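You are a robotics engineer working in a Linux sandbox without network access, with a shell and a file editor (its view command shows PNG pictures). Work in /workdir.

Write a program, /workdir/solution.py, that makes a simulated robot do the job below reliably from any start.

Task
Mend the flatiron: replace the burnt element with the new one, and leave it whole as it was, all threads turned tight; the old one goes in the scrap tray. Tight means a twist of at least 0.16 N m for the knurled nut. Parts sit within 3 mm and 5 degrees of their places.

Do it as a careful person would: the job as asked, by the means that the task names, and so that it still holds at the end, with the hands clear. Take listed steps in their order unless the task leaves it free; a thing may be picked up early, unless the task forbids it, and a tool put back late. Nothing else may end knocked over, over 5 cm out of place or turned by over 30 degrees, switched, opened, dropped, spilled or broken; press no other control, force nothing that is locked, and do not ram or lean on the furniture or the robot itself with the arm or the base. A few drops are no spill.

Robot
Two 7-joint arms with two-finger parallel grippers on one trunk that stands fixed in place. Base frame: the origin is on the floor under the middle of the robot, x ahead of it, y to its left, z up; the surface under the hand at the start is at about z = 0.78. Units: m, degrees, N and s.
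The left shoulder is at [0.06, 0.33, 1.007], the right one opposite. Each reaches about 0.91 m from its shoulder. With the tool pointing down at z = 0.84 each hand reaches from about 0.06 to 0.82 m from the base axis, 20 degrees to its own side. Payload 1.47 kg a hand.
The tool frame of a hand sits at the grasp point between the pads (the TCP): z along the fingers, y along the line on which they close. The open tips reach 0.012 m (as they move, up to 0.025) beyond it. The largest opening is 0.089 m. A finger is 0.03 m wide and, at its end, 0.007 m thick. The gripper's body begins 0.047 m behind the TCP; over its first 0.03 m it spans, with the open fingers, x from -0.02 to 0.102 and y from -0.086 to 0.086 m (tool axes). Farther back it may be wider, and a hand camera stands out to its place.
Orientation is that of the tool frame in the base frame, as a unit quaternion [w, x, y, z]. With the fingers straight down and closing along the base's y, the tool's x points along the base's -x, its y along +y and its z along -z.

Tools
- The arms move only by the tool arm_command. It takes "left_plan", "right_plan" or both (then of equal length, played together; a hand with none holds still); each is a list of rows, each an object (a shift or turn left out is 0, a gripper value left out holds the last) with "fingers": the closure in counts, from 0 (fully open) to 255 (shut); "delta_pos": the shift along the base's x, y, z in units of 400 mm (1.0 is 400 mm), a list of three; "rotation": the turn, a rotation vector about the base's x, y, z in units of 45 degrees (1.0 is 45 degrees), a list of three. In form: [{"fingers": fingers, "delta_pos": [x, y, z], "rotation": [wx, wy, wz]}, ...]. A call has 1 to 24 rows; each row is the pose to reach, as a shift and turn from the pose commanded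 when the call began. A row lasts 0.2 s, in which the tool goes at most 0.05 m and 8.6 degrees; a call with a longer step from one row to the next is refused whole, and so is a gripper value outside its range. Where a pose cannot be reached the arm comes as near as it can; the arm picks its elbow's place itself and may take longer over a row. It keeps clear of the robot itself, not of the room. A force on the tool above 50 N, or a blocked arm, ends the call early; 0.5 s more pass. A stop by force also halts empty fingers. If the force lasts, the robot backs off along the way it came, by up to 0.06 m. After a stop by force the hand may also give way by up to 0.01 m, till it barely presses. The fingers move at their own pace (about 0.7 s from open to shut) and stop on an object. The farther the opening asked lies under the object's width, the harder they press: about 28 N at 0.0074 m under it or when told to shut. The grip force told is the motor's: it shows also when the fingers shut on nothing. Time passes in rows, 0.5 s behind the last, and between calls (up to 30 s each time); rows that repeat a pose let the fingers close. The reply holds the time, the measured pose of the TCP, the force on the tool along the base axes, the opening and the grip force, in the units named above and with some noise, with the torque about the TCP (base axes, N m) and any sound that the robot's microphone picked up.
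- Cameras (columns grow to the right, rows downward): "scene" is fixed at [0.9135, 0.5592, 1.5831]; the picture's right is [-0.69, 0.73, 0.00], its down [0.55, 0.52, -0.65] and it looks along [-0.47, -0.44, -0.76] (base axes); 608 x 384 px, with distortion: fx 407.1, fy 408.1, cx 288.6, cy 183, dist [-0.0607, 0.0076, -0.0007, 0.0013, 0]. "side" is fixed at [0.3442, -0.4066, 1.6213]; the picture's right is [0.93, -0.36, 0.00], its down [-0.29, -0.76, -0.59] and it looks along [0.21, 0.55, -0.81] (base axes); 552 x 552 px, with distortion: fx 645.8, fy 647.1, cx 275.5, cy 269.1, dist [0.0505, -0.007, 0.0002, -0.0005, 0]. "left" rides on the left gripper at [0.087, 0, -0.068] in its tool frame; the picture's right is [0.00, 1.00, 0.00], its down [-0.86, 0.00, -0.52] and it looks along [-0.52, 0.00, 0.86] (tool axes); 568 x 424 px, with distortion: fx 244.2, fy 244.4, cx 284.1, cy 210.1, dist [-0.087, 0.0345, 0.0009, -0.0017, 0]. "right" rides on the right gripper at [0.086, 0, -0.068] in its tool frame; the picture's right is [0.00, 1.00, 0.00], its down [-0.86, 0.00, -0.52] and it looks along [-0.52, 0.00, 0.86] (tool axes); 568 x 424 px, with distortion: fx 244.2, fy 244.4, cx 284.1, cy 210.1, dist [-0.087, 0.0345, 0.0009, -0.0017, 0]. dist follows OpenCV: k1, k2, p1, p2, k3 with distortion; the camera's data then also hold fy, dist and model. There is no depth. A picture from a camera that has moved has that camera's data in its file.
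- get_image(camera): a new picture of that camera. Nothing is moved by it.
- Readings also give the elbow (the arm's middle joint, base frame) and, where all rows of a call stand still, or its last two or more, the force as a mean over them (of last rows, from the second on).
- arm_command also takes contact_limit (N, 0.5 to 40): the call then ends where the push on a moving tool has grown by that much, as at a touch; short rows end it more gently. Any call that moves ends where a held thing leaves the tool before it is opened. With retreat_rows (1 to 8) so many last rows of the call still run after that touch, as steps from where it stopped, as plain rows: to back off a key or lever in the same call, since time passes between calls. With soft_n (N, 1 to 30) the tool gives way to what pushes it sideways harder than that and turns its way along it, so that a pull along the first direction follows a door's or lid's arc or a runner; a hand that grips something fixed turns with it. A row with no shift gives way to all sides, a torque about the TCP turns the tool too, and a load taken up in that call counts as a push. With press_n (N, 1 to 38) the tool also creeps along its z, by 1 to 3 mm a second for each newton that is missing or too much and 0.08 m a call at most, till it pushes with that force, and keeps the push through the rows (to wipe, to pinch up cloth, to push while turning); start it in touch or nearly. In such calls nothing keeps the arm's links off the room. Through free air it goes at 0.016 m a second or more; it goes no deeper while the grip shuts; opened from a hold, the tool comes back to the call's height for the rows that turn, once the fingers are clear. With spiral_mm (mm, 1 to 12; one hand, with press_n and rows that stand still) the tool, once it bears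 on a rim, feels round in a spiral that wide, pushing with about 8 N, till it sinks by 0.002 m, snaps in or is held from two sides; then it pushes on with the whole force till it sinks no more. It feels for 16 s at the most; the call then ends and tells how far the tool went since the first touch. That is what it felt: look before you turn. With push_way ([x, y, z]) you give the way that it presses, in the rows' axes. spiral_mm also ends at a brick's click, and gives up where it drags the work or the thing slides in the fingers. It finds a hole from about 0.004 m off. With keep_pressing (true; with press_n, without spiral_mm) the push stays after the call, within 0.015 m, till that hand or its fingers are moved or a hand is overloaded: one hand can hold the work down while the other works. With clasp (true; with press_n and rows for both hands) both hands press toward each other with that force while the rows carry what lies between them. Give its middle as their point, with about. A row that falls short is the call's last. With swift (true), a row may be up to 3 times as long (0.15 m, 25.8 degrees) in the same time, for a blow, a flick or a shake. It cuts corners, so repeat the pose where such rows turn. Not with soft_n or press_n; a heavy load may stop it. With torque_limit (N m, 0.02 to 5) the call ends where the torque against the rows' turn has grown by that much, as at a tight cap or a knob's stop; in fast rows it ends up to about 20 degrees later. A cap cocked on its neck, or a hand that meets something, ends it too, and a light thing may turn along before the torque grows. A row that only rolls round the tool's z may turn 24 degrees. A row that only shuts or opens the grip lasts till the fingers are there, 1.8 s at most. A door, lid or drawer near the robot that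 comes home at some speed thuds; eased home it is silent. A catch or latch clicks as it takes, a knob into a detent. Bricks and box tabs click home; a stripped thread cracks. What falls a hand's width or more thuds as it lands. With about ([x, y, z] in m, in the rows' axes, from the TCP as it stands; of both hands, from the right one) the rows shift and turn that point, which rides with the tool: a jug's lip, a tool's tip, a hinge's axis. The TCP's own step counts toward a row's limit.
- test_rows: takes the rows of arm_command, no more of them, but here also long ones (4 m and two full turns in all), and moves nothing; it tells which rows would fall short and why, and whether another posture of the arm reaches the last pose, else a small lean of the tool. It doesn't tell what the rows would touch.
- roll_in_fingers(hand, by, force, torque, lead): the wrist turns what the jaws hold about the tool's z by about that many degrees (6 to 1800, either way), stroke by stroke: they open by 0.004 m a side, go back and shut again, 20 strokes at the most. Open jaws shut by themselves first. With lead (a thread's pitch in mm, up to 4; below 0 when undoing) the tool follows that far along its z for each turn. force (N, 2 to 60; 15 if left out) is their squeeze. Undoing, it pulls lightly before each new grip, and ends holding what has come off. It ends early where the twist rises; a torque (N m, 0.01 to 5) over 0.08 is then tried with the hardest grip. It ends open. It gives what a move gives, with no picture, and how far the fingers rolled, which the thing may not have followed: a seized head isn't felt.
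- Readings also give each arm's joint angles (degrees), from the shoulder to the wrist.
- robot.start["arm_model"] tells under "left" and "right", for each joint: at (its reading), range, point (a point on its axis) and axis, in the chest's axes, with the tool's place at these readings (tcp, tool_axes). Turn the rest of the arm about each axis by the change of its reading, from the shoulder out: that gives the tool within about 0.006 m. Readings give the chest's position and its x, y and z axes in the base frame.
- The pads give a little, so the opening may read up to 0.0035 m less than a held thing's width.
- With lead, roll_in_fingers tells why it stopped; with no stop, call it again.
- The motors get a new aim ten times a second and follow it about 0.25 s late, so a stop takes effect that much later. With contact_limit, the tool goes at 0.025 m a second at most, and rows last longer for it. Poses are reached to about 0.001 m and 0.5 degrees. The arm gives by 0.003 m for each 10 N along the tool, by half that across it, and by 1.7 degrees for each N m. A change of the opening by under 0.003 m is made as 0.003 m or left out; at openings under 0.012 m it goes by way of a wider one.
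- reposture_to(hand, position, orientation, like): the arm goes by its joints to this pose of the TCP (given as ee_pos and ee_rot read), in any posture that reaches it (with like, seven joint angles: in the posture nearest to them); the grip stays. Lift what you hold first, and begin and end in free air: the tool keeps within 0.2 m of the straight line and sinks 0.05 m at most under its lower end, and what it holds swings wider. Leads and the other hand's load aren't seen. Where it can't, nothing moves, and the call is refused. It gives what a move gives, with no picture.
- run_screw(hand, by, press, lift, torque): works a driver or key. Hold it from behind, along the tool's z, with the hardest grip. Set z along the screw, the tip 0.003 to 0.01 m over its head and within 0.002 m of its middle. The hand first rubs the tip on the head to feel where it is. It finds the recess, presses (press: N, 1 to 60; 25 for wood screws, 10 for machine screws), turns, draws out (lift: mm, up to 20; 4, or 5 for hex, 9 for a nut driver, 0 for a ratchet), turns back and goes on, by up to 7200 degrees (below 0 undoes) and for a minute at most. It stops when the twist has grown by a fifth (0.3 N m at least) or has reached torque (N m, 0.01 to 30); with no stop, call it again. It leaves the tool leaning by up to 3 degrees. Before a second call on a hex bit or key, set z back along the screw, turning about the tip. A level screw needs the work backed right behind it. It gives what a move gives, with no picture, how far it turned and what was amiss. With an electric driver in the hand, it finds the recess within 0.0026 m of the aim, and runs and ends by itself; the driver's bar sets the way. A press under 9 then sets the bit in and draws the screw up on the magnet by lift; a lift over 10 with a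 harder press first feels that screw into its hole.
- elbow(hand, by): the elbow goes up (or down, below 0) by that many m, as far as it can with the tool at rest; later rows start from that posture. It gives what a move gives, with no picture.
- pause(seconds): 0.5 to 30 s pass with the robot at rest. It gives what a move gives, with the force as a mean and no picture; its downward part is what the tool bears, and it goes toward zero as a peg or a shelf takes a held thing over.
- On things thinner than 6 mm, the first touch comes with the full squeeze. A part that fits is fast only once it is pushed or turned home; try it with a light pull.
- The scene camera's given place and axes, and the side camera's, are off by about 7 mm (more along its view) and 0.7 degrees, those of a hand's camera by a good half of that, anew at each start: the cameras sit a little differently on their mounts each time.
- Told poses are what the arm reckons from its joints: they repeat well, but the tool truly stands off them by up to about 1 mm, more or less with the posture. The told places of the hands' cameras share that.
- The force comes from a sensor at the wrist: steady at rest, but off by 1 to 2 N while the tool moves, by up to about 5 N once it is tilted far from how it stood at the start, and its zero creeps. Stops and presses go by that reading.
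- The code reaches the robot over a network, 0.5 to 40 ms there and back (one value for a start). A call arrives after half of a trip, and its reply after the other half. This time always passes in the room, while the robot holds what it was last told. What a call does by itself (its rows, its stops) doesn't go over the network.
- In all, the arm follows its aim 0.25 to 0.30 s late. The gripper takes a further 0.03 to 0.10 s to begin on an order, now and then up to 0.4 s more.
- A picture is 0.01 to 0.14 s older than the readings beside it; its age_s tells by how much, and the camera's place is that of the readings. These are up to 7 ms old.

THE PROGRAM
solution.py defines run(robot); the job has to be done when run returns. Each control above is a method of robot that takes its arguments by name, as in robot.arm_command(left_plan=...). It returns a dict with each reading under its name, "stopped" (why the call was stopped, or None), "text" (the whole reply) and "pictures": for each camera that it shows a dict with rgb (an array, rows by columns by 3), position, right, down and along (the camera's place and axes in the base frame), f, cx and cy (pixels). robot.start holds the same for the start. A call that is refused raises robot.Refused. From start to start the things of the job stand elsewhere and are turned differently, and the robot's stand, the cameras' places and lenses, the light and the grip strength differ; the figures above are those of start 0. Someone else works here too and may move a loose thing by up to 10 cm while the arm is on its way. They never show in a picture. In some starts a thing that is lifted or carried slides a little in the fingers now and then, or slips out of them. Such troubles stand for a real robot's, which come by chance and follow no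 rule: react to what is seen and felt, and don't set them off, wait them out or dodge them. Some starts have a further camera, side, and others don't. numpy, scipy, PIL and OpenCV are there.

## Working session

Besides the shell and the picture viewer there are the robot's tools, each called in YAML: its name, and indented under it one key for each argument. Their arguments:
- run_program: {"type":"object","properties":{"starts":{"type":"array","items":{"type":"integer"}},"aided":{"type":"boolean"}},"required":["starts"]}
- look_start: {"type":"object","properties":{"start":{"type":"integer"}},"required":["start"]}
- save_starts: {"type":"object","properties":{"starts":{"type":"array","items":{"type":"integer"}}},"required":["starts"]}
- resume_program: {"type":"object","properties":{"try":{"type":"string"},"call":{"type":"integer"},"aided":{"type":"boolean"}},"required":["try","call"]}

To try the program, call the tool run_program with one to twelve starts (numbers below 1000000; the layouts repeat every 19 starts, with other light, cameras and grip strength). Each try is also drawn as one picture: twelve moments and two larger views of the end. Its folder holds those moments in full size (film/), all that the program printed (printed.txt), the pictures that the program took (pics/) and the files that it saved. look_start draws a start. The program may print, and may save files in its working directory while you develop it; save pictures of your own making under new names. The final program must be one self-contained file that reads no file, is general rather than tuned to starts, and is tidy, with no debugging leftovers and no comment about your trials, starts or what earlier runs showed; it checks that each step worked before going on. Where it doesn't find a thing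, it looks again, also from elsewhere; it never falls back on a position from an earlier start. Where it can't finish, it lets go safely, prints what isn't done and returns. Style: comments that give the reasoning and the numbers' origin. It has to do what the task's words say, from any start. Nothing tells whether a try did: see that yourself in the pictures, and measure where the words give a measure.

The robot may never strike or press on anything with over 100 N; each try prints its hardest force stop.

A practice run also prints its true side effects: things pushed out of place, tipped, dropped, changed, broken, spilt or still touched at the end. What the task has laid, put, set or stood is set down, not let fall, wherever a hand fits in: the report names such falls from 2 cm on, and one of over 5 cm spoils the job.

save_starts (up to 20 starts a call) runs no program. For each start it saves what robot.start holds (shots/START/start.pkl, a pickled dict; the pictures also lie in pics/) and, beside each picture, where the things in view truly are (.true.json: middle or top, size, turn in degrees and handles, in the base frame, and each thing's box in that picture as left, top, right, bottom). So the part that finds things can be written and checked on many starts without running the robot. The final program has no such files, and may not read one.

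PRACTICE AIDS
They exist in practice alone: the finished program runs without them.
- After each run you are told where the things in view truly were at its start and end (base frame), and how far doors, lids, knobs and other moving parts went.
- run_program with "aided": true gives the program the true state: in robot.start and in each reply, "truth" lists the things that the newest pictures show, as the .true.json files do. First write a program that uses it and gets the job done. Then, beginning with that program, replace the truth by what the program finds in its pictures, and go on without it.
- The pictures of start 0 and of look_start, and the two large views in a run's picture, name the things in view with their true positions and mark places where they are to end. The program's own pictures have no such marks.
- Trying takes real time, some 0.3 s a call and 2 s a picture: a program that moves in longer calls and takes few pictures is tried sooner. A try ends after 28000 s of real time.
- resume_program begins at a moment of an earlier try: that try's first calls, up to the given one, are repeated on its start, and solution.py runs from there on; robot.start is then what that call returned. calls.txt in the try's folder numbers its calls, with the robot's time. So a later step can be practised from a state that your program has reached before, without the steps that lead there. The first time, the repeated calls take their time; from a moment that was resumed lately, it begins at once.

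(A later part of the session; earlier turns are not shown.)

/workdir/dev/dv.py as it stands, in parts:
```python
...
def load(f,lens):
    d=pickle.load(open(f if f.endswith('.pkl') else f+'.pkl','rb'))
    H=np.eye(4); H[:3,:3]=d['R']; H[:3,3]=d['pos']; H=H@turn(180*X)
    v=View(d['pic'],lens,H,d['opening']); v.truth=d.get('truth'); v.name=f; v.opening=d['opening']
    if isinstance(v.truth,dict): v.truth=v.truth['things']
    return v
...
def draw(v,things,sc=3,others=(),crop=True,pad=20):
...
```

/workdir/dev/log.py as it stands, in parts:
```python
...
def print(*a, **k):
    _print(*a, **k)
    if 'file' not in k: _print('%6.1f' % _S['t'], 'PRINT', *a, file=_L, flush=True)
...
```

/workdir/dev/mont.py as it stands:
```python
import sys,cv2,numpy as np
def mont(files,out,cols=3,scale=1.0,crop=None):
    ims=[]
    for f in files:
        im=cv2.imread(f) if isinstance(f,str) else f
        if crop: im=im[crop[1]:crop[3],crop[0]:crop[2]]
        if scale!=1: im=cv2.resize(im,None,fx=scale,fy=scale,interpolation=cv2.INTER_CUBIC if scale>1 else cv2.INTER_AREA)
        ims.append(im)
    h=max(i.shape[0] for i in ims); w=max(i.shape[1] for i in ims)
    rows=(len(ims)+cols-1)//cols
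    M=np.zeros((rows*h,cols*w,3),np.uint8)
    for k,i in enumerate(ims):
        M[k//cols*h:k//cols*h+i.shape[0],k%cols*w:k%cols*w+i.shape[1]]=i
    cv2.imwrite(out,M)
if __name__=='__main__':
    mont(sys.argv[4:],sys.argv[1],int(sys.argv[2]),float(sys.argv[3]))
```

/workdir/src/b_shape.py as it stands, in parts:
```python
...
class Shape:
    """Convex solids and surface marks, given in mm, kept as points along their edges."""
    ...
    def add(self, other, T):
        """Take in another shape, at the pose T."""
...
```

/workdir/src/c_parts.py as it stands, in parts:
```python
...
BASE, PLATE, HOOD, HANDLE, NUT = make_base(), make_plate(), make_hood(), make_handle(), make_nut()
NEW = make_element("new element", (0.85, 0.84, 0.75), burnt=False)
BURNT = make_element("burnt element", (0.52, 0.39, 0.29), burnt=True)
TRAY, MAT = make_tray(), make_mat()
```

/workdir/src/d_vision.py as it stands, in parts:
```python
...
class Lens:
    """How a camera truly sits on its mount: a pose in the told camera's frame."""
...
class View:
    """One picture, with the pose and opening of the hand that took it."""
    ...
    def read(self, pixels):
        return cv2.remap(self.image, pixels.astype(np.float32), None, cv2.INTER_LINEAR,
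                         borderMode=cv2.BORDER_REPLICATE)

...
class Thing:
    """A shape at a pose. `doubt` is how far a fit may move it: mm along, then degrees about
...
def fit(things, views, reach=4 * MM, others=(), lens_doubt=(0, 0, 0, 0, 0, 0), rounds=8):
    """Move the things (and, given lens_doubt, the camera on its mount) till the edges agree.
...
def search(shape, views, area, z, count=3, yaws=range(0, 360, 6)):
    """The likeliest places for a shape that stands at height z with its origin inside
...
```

```bash
cd /workdir; python3 - <<'E'
import re,numpy as np
from scipy.spatial.transform import Rotation
np.set_printoptions(precision=2,suppress=True,linewidth=200)
for s in (0,1,10,13):
    A=[];B=[];last=None;P=[]
    for l in open('runs/012_start%d/log.txt'%s):
        m=re.search(r' \. \((.*?) \| (.*?)\)',l)
        if m: last=(np.array(m[1].split(),float),np.array(m[2].split(),float))
        m=re.search(r'look \d+ moved \[(.*?)\]',l)
        if m and last:
            R=Rotation.from_euler('ZYX',last[1],degrees=True).as_matrix()[:2,:2]
            A.append(np.c_[np.eye(2),R]);B.append(np.array(m[1].split(),float));P.append(last);last=None
    B=np.array(B);x=np.linalg.lstsq(np.concatenate(A),B[:,:2].ravel(),rcond=None)[0]
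    r=B[:,:2]-np.array(A)@x; print(s,x,'res rms',r.std(0),'max',abs(r).max(0),'z',B[:,2].mean().round(2),B[:,2].std().round(2))
E
sed -n '/TRANSFER hood/,$p' runs/012_start1/log.txt | cut -c1-190 | head -60
```

```text
0 [ 0.82 -0.51  0.64 -0.54] res rms [0.11 0.15] max [0.19 0.31] z -0.05 0.25
1 [-0.31 -0.45 -0.58 -0.14] res rms [0.17 0.15] max [0.43 0.32] z 0.16 0.2
10 [ 0.39 -0.04  0.59  0.09] res rms [0.16 0.13] max [0.31 0.26] z -0.04 0.15
13 [-0.09  0.7   0.19  0.61] res rms [0.15 0.18] max [0.28 0.32] z 0.28 0.23
 262.4  TRANSFER hood
 262.4    RELEASE
 262.4    FIND hood
 265.2        . (663.6 188.1 976.7 | -80.7 -0.0 0.2) F [ 0.1 -0.1 -0.1] tz -0.01 op 55.2 0.0 q [ 14  -2 -68] 
 265.2      look 18 moved [-0.38  0.05  0.16] age 0.118
 265.2      FIT iron [18] score 0.66 tone 0.75 seen 230 True (664.6 188.7 784.0 | -80.6 0.0 0.0) ERR [-0.8 -0.1 -0. ] yaw 0.4 tilt 0
 265.2    PICK hood
 265.2      GRASP hood
 267.3          . (665.8 189.1 976.6 | -80.6 0.1 0.1) F [ 0.1 -0.2 -0.1] tz -0.01 op 55.2 0.0 q [ 14  -2 -68] 
 272.2          . (665.0 189.1 869.8 | -80.7 0.1 -0.1) F [ 0.2 -0.1  0. ] tz 0.0 op 55.2 0.2 q [ 14  -1 -68] 
 274.0          . (664.6 188.3 846.6 | -80.7 0.1 -0.1) F [ 0.2 -0.2 -0.1] tz -0.01 op 55.2 0.1 q [ 14  -1 -68] 
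 275.1          . (664.5 188.3 846.7 | -80.7 0.1 -0.1) F [ 0.4 -0.1  0.1] tz -0.01 op 37.3 27.7 q [ 14  -1 -68] 
 280.0        . (664.1 188.6 955.9 | -80.7 0.1 -0.1) F [ 0.2 -0.2 -1.6] tz -0.01 op 37.3 27.5 q [ 13   0 -68] 
 281.8        . (664.5 188.1 976.3 | -80.7 0.1 -0.1) F [ 0.1 -0.2 -1.5] tz -0.01 op 37.3 27.5 q [ 13   0 -68] 
 281.8    LAY hood
 286.2        . (532.5 120.1 976.4 | 100.1 -0.1 0.2) F [ 0.3 -0.2 -1.6] tz 0.0 op 37.3 28.1 q [ 27  -3 124] 
 286.2      MEASURE_HOLD
 286.2        look 19 moved [-0.21 -0.95  0.17] age 0.122
 286.2        FIT hood [19] score 0.50 tone 0.40 seen 89 True (532.2 119.0 921.6 | 100.2 -0.0 -0.0) ERR [-0.6 -1.1 -0.4] yaw 0.2 tilt 0
 286.2        => hold - nominal (-0.2 0.0 -1.0 | 0.1 0.1 -0.1) cpu 0.5
 288.1        . (532.3 121.1 864.0 | 99.7 0.1 0.1) F [ 0.2 -0.1 -1.2] tz -0.01 op 37.3 28.2 q [ 26  -3 123] 
 289.8        . (532.9 119.8 841.0 | 100.1 0.1 0.1) F [ 0.2 -0.1 -1.4] tz -0.01 op 37.3 27.9 q [ 26  -3 123] 
 291.6        . (533.5 120.0 834.7 | 100.1 0.2 -0.1) F [ 0.2  0.  -0.1] tz 0.0 op 37.3 27.8 q [ 26  -3 123] stopped in row 6 : the force on the tool changed by as much as was asked; the comm
 291.6      RELEASE
 292.7          . (533.7 119.9 834.7 | 100.1 -0.2 0.3) F [ 0.2 -0.2 -0.1] tz 0.0 op 55.2 0.2 q [ 27  -3 123] 
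 293.6          . (533.5 120.0 865.0 | 100.1 -0.1 0.2) F [ 0.3 -0.2 -0.2] tz -0.01 op 55.7 0.1 q [ 27  -3 123] 
 294.9          . (533.0 120.4 949.6 | 100.1 -0.3 0.2) F [ 0.1 -0.2 -0.2] tz -0.01 op 55.7 0.1 q [ 27  -3 124] 
 294.9    FIND hood
 295.9        . (533.2 120.0 976.3 | 100.1 0.2 0.0) F [ 0.2 -0.2 -0.2] tz -0.01 op 55.2 0.0 q [ 27  -3 124] 
 295.9      look 20 moved [-0.14 -0.85  0.39] age 0.111
 295.9      FIT hood [20] score 0.63 tone 0.23 seen 147 False (533.4 118.6 778.9 | 99.1 0.7 -0.4) ERR [-0.3 -1.3 -1.2] yaw -0.9 tilt 0
 295.9      HUNT hood
 301.7          . (533.2 120.0 990.3 | -124.1 0.0 -0.3) F [ 0.2 -0.1 -0.2] tz -0.01 op 55.7 0.1 q [ 18   6 -99] 
 301.7        look 21 moved [ 0.19 -0.1   0.35] age 0.101
 306.9          . (533.6 119.5 989.4 | 106.1 0.2 0.1) F [ 0.2 -0.2  0.1] tz 0.0 op 55.2 0.2 q [ 29  -6 129] 
 306.9        look 22 moved [ 0.17 -1.09  0.69] age 0.092
 306.9        FIT hood [21, 22] score 0.50 tone 0.75 seen 195 True (666.1 192.0 766.8 | -80.2 0.5 -2.5) ERR [136.7  52.1 -13.3] yaw 179.9 tilt 0
 315.9        . (668.6 192.4 976.7 | -80.3 0.2 -0.1) F [ 0.3 -0.1 -0.1] tz -0.01 op 55.2 0.0 q [ 11   3 -67] 
 315.9      look 23 moved [-0.55 -0.13  0.06] age 0.094
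 315.9      FIT hood [23] score 0.56 tone 0.82 seen 74 True (666.7 190.6 766.8 | -80.5 0.5 -2.5) ERR [137.2  50.7 -13.4] yaw 179.6 tilt 0
 315.9    RELEASE
 315.9    FIND hood
 315.9      look 24 moved [-0.09 -0.11  0.01] age 0.097
 315.9      FIT hood [24] score 0.54 tone 0.82 seen 74 True (666.7 190.6 766.7 | -80.4 0.4 -2.5) ERR [137.3  50.7 -13.4] yaw 179.7 tilt 0
 315.9    DRAW_IN hood
 315.9      => False cpu 0.0
 315.9    PICK hood
 315.9      GRASP hood
 318.4          . (670.6 190.1 849.9 | -80.3 0.2 -2.4) F [0.2 0.  0. ] tz -0.01 op 55.2 0.0 q [ 12   2 -67] 
 320.3          . (670.1 190.6 823.4 | -80.4 0.4 -2.4) F [-0.1 -0.3  3.1] tz -0.02 op 55.7 0.1 q [ 12   2 -67] 
 321.6          . (668.7 190.2 826.1 | -80.3 0.2 -2.1) F [-7.   1.1  9.4] tz -0.05 op 13.1 27.7 q [ 12   2 -67] 
 321.6 PRINT hood: the fingers did not shut on it
 321.6    RELEASE
 323.8        . (668.2 190.1 826.3 | -80.5 0.1 -1.8) F [ 0.3 -0.1 -0.1] tz -0.02 op 54.7 0.0 q [ 12   2 -67] 
 325.3        . (669.2 190.4 945.5 | -80.5 0.6 -2.1) F [ 0.1 -0.2  0.1] tz 0.0 op 54.7 0.1 q [ 11   2 -67] 
 326.3        . (669.2 190.2 949.5 | -80.5 0.6 -2.1) F [ 0.3 -0.2  0. ] tz -0.01 op 54.7 0.1 q [ 11   2 -67] 
 326.3    FIND hood
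 327.3        . (669.3 191.0 976.4 | -79.9 -0.1 -0.3) F [ 0.1 -0.1 -0.1] tz -0.01 op 54.7 0.0 q [ 11   2 -66] 
 327.3      look 25 moved [-0.42  0.16 -0.09] age 0.1
 327.3      FIT hood [25] score 0.30 tone 0.85 seen 57 False (669.1 191.9 766.6 | -80.0 0.4 -2.5) ERR [139.7  52.1 -13.5] yaw 180.0 tilt 0
```

```bash
cd /workdir; grep -h FIT runs/012_*/log.txt | grep -v "FIT nut" | sed 's/^ *[0-9.]* *FIT//; s/(.*)//' | sort | cut -c1-120 | awk '{printf "%s\n",$0}' | head -70
```

```text
 handle [16] score 0.68 tone 0.61 seen 193 True  ERR [ 0.1 -2.   0.7] yaw 0.0 tilt 0
 handle [17] score 0.72 tone 0.95 seen 205 True  ERR [ 0.2 -2.2  0.8] yaw -0.1 tilt 0
 hood [19] score 0.50 tone 0.40 seen 89 True  ERR [-0.6 -1.1 -0.4] yaw 0.2 tilt 0
 hood [20] score 0.63 tone 0.23 seen 147 False  ERR [-0.3 -1.3 -1.2] yaw -0.9 tilt 0
 hood [21, 22] score 0.50 tone 0.75 seen 195 True  ERR [136.7  52.1 -13.3] yaw 179.9 tilt 0
 hood [23] score 0.56 tone 0.82 seen 74 True  ERR [137.2  50.7 -13.4] yaw 179.6 tilt 0
 hood [24] score 0.54 tone 0.82 seen 74 True  ERR [137.3  50.7 -13.4] yaw 179.7 tilt 0
 hood [25] score 0.30 tone 0.85 seen 57 False  ERR [139.7  52.1 -13.5] yaw 180.0 tilt 0
 hood [26, 27] score 0.29 tone 0.72 seen 314 False  ERR [134.1  49.6  11.9] yaw 178.2 tilt 0
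 hood [26, 27] score 0.41 tone 0.74 seen 261 True  ERR [136.3  45.5  -3.8] yaw -179.6 tilt 0
 hood [28] score 0.29 tone 0.79 seen 103 False  ERR [137.8  44.2  -4.1] yaw 179.2 tilt 0
 hood [29, 30] score 0.30 tone 0.79 seen 314 False  ERR [133.9  49.3  11.9] yaw 178.2 tilt 0
 hood [29, 30] score 0.41 tone 0.76 seen 311 True  ERR [135.7  51.5   4.3] yaw -178.9 tilt 0
 hood [31] score 0.30 tone 0.82 seen 143 False  ERR [133.5  50.7   4.5] yaw 179.4 tilt 0
 hood [32, 33] score 0.32 tone 0.76 seen 311 False  ERR [136.5  51.3  12. ] yaw -179.8 tilt 0
 hood [32, 33] score 0.39 tone 0.77 seen 306 False  ERR [135.6  52.    4. ] yaw -179.0 tilt 0
 hood [34, 35] score 0.62 tone 0.63 seen 381 True  ERR [-0.4 -0.8 -0. ] yaw 0.4 tilt 0
 hood [36] score 0.59 tone 0.23 seen 146 False  ERR [-0.9 -0.9 -0.2] yaw -1.0 tilt 0
 hood [37, 38] score 0.49 tone 0.81 seen 241 True  ERR [133.1  48.7  -9.9] yaw -179.9 tilt 0
 hood [39] score 0.50 tone 0.83 seen 95 True  ERR [133.5  48.8  -9.8] yaw 179.4 tilt 0
 hood [40] score 0.47 tone 0.83 seen 98 True  ERR [131.8  50.2  -9.8] yaw 179.4 tilt 0
 hood [41] score 0.38 tone 0.78 seen 75 False  ERR [129.6  50.6 -10. ] yaw 178.9 tilt 0
 hood [42, 43] score 0.33 tone 0.73 seen 316 False  ERR [133.7  50.8  12. ] yaw 179.7 tilt 0
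 hood [42, 43] score 0.77 tone 0.78 seen 115 True  ERR [135.6  49.8 -17.8] yaw 179.8 tilt 0
 hood [44] score 0.70 tone 0.91 seen 49 True  ERR [135.2  50.2 -17.8] yaw 180.0 tilt 0
 iron [10] score 0.65 tone 0.65 seen 273 True  ERR [ 0.  -0.6  0.1] yaw -0.4 tilt 0
 iron [12] score 0.46 tone 0.39 seen 472 True  ERR [-0.2 -0.6  0. ] yaw -0.4 tilt 0
 iron [13] score 0.45 tone 0.32 seen 469 True  ERR [ 0.1 -0.5  0.2] yaw -0.5 tilt 0
 iron [14] score 0.44 tone 0.38 seen 469 True  ERR [ 1.  -0.7 -0. ] yaw -0.5 tilt 0
 iron [15] score 0.60 tone 0.75 seen 366 True  ERR [-0.9 -0.2 -0. ] yaw 0.3 tilt 0
 iron [18] score 0.66 tone 0.75 seen 230 True  ERR [-0.8 -0.1 -0. ] yaw 0.4 tilt 0
 iron [8] score 0.59 tone 0.54 seen 427 True  ERR [ 0.3 -1.1 -0.1] yaw -0.6 tilt 0
 iron [8] score 0.60 tone 0.54 seen 411 True  ERR [-0.  -0.8  0.1] yaw 0.3 tilt 0
 iron [8] score 0.60 tone 0.59 seen 405 True  ERR [0.2 0.7 0. ] yaw 0.1 tilt 0
 iron [8] score 0.63 tone 0.52 seen 420 True  ERR [1.2 1.7 0.1] yaw 0.3 tilt 0
 iron [9] score 0.61 tone 0.63 seen 393 True  ERR [ 0.5 -0.3  0.1] yaw -0.5 tilt 0
 iron [9] score 0.65 tone 0.64 seen 270 True  ERR [ 0.4 -1.1 -0. ] yaw -0.4 tilt 0
 iron [9] score 0.68 tone 0.60 seen 259 True  ERR [-0.1 -1.6  0.1] yaw 0.4 tilt 0
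 iron [9] score 0.68 tone 0.63 seen 277 True  ERR [0.8 0.6 0.2] yaw 0.3 tilt 0
 new element [1, 2] score 0.56 tone 0.80 seen 308 True  ERR [0.8 0.3 0.6] yaw 0.2 tilt 0
 new element [1, 2] score 0.65 tone 0.81 seen 518 True  ERR [0.2 0.2 0.7] yaw -0.1 tilt 6
 new element [1, 2] score 0.68 tone 0.86 seen 545 True  ERR [ 0.5 -1.6  1.5] yaw -0.6 tilt 8
 new element [1, 2] score 0.76 tone 0.84 seen 555 True  ERR [ 2.3  2.4 -1. ] yaw -0.0 tilt 19
 new element [6, 7] score 0.70 tone 0.82 seen 539 True  ERR [-0.2 -0.5  0. ] yaw -0.1 tilt 6
 new element [6, 7] score 0.70 tone 0.84 seen 553 True  ERR [ 0.5 -1.6 -0.2] yaw -0.6 tilt 8
 new element [6, 7] score 0.74 tone 0.83 seen 554 True  ERR [1.3 1.8 0.2] yaw -0.1 tilt 19
 new element [6, 7] score 0.75 tone 0.84 seen 546 True  ERR [0.4 0.2 0.5] yaw -0.1 tilt 0
 scrap tray [1, 2] score 0.56 tone 0.50 seen 133 True  ERR [-1.6  1.5  0. ] yaw -0.3 tilt 0
 scrap tray [1, 2] score 0.59 tone 0.50 seen 153 True  ERR [-1.  -3.9  0. ] yaw -179.8 tilt 0
 scrap tray [1, 2] score 0.68 tone 0.50 seen 111 True  ERR [ 2.6  1.1 -0.1] yaw 1.1 tilt 0
 scrap tray [1, 2] score 0.71 tone 0.50 seen 143 True  ERR [ 3.6 -3.8 -0. ] yaw 179.2 tilt 0
```

```bash
cd /workdir; cat >> dev/dv.py <<'E'
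SH={s.name:s for s in (BASE,PLATE,HOOD,HANDLE,NUT,NEW,BURNT,TRAY,MAT)}
def lv(run,n):
    d=pickle.load(open('/workdir/runs/%s/v%03d.pkl'%(run,n),'rb')); p=dict(d['pic']); p['rgb']=cv2.imdecode(p['rgb'],1)
    lens=Lens(); lens.error=d['lens']; v=View(p,lens,d['hand'],d['opening']); v.d=d; v.truth=d['truth']; v.n=n
    if 'told' in d: v.told=d['told']
    sh=Shape('iron').add(BASE,np.eye(4)); names=[n for n,_ in d['stack']]
    for n_,seat in d['stack'][names.index('hood') if 'hood' in names else 0:]: sh.add(SH[n_],seat)
    v.iron=Thing(sh,d['iron'],(3,3,.2,0,0,2)); v.aside=[Thing(SH[n_],T,(3,3,.5,.5,.5,3)) for n_,T in d['aside'] if not(d['held'] and n_==d['held'][0] and n_!='nut')]
    v.held=d['held'] and Thing(SH[d['held'][0]],d['hand']@d['held'][1],(3,.5,3,.7,4,1))
    return v
E
cat > dev/s1.py <<'E'
exec(open('/workdir/dev/dv.py').read())
ims=[]
v=lv('012_start1',19); t=fit([v.held],[v]); ims.append(draw(v,[t],2,crop=False))
v=lv('012_start1',20); t=fit([a for a in v.aside if a.shape is HOOD],[v]); ims.append(draw(v,[t],2,crop=False))
v=lv('012_start0',10); t=fit([v.held],[v]); ims.append(draw(v,[t],2,crop=False))
v=lv('012_start0',14); t=fit([v.iron],[v]); ims.append(draw(v,[t],2,crop=False))
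mont(ims,'v/m1.png',2,.85)
E
python3 dev/s1.py; for s in 0 1 10 13; do grep -m3 " \. (4[45]" runs/012_start$s/log.txt | cut -c1-70; done
```

```text
   5.5        . (450.5 420.4 1100.4 | 179.9 0.0 0.1) F [ 0.  -0.2  0. 
  12.3        . (450.5 80.1 1099.9 | -179.9 -0.1 0.1) F [-0.1 -0.1  0.
  10.5        . (450.2 420.0 1100.0 | -180.0 -0.1 -0.1) F [ 0.  -0.1  
  17.4        . (449.4 79.9 1100.1 | -179.8 -0.2 -0.0) F [ 0.1 -0.1  0
 371.9          . (449.3 420.0 1099.8 | 180.0 -0.1 -0.0) F [ 0.2 -0.1 
  10.7        . (450.2 419.8 1099.6 | 179.8 -0.0 -0.1) F [ 0.  -0.4  0
  17.5        . (449.9 79.5 1100.0 | -180.0 0.1 0.2) F [ 0.3 -0.1 -0.3
  10.8        . (450.0 420.3 1100.1 | -179.8 0.0 0.0) F [ 0.  -0.4 -0.
  17.6        . (449.8 79.4 1100.3 | 179.9 -0.2 0.0) F [ 0.1 -0.2  0. 
```

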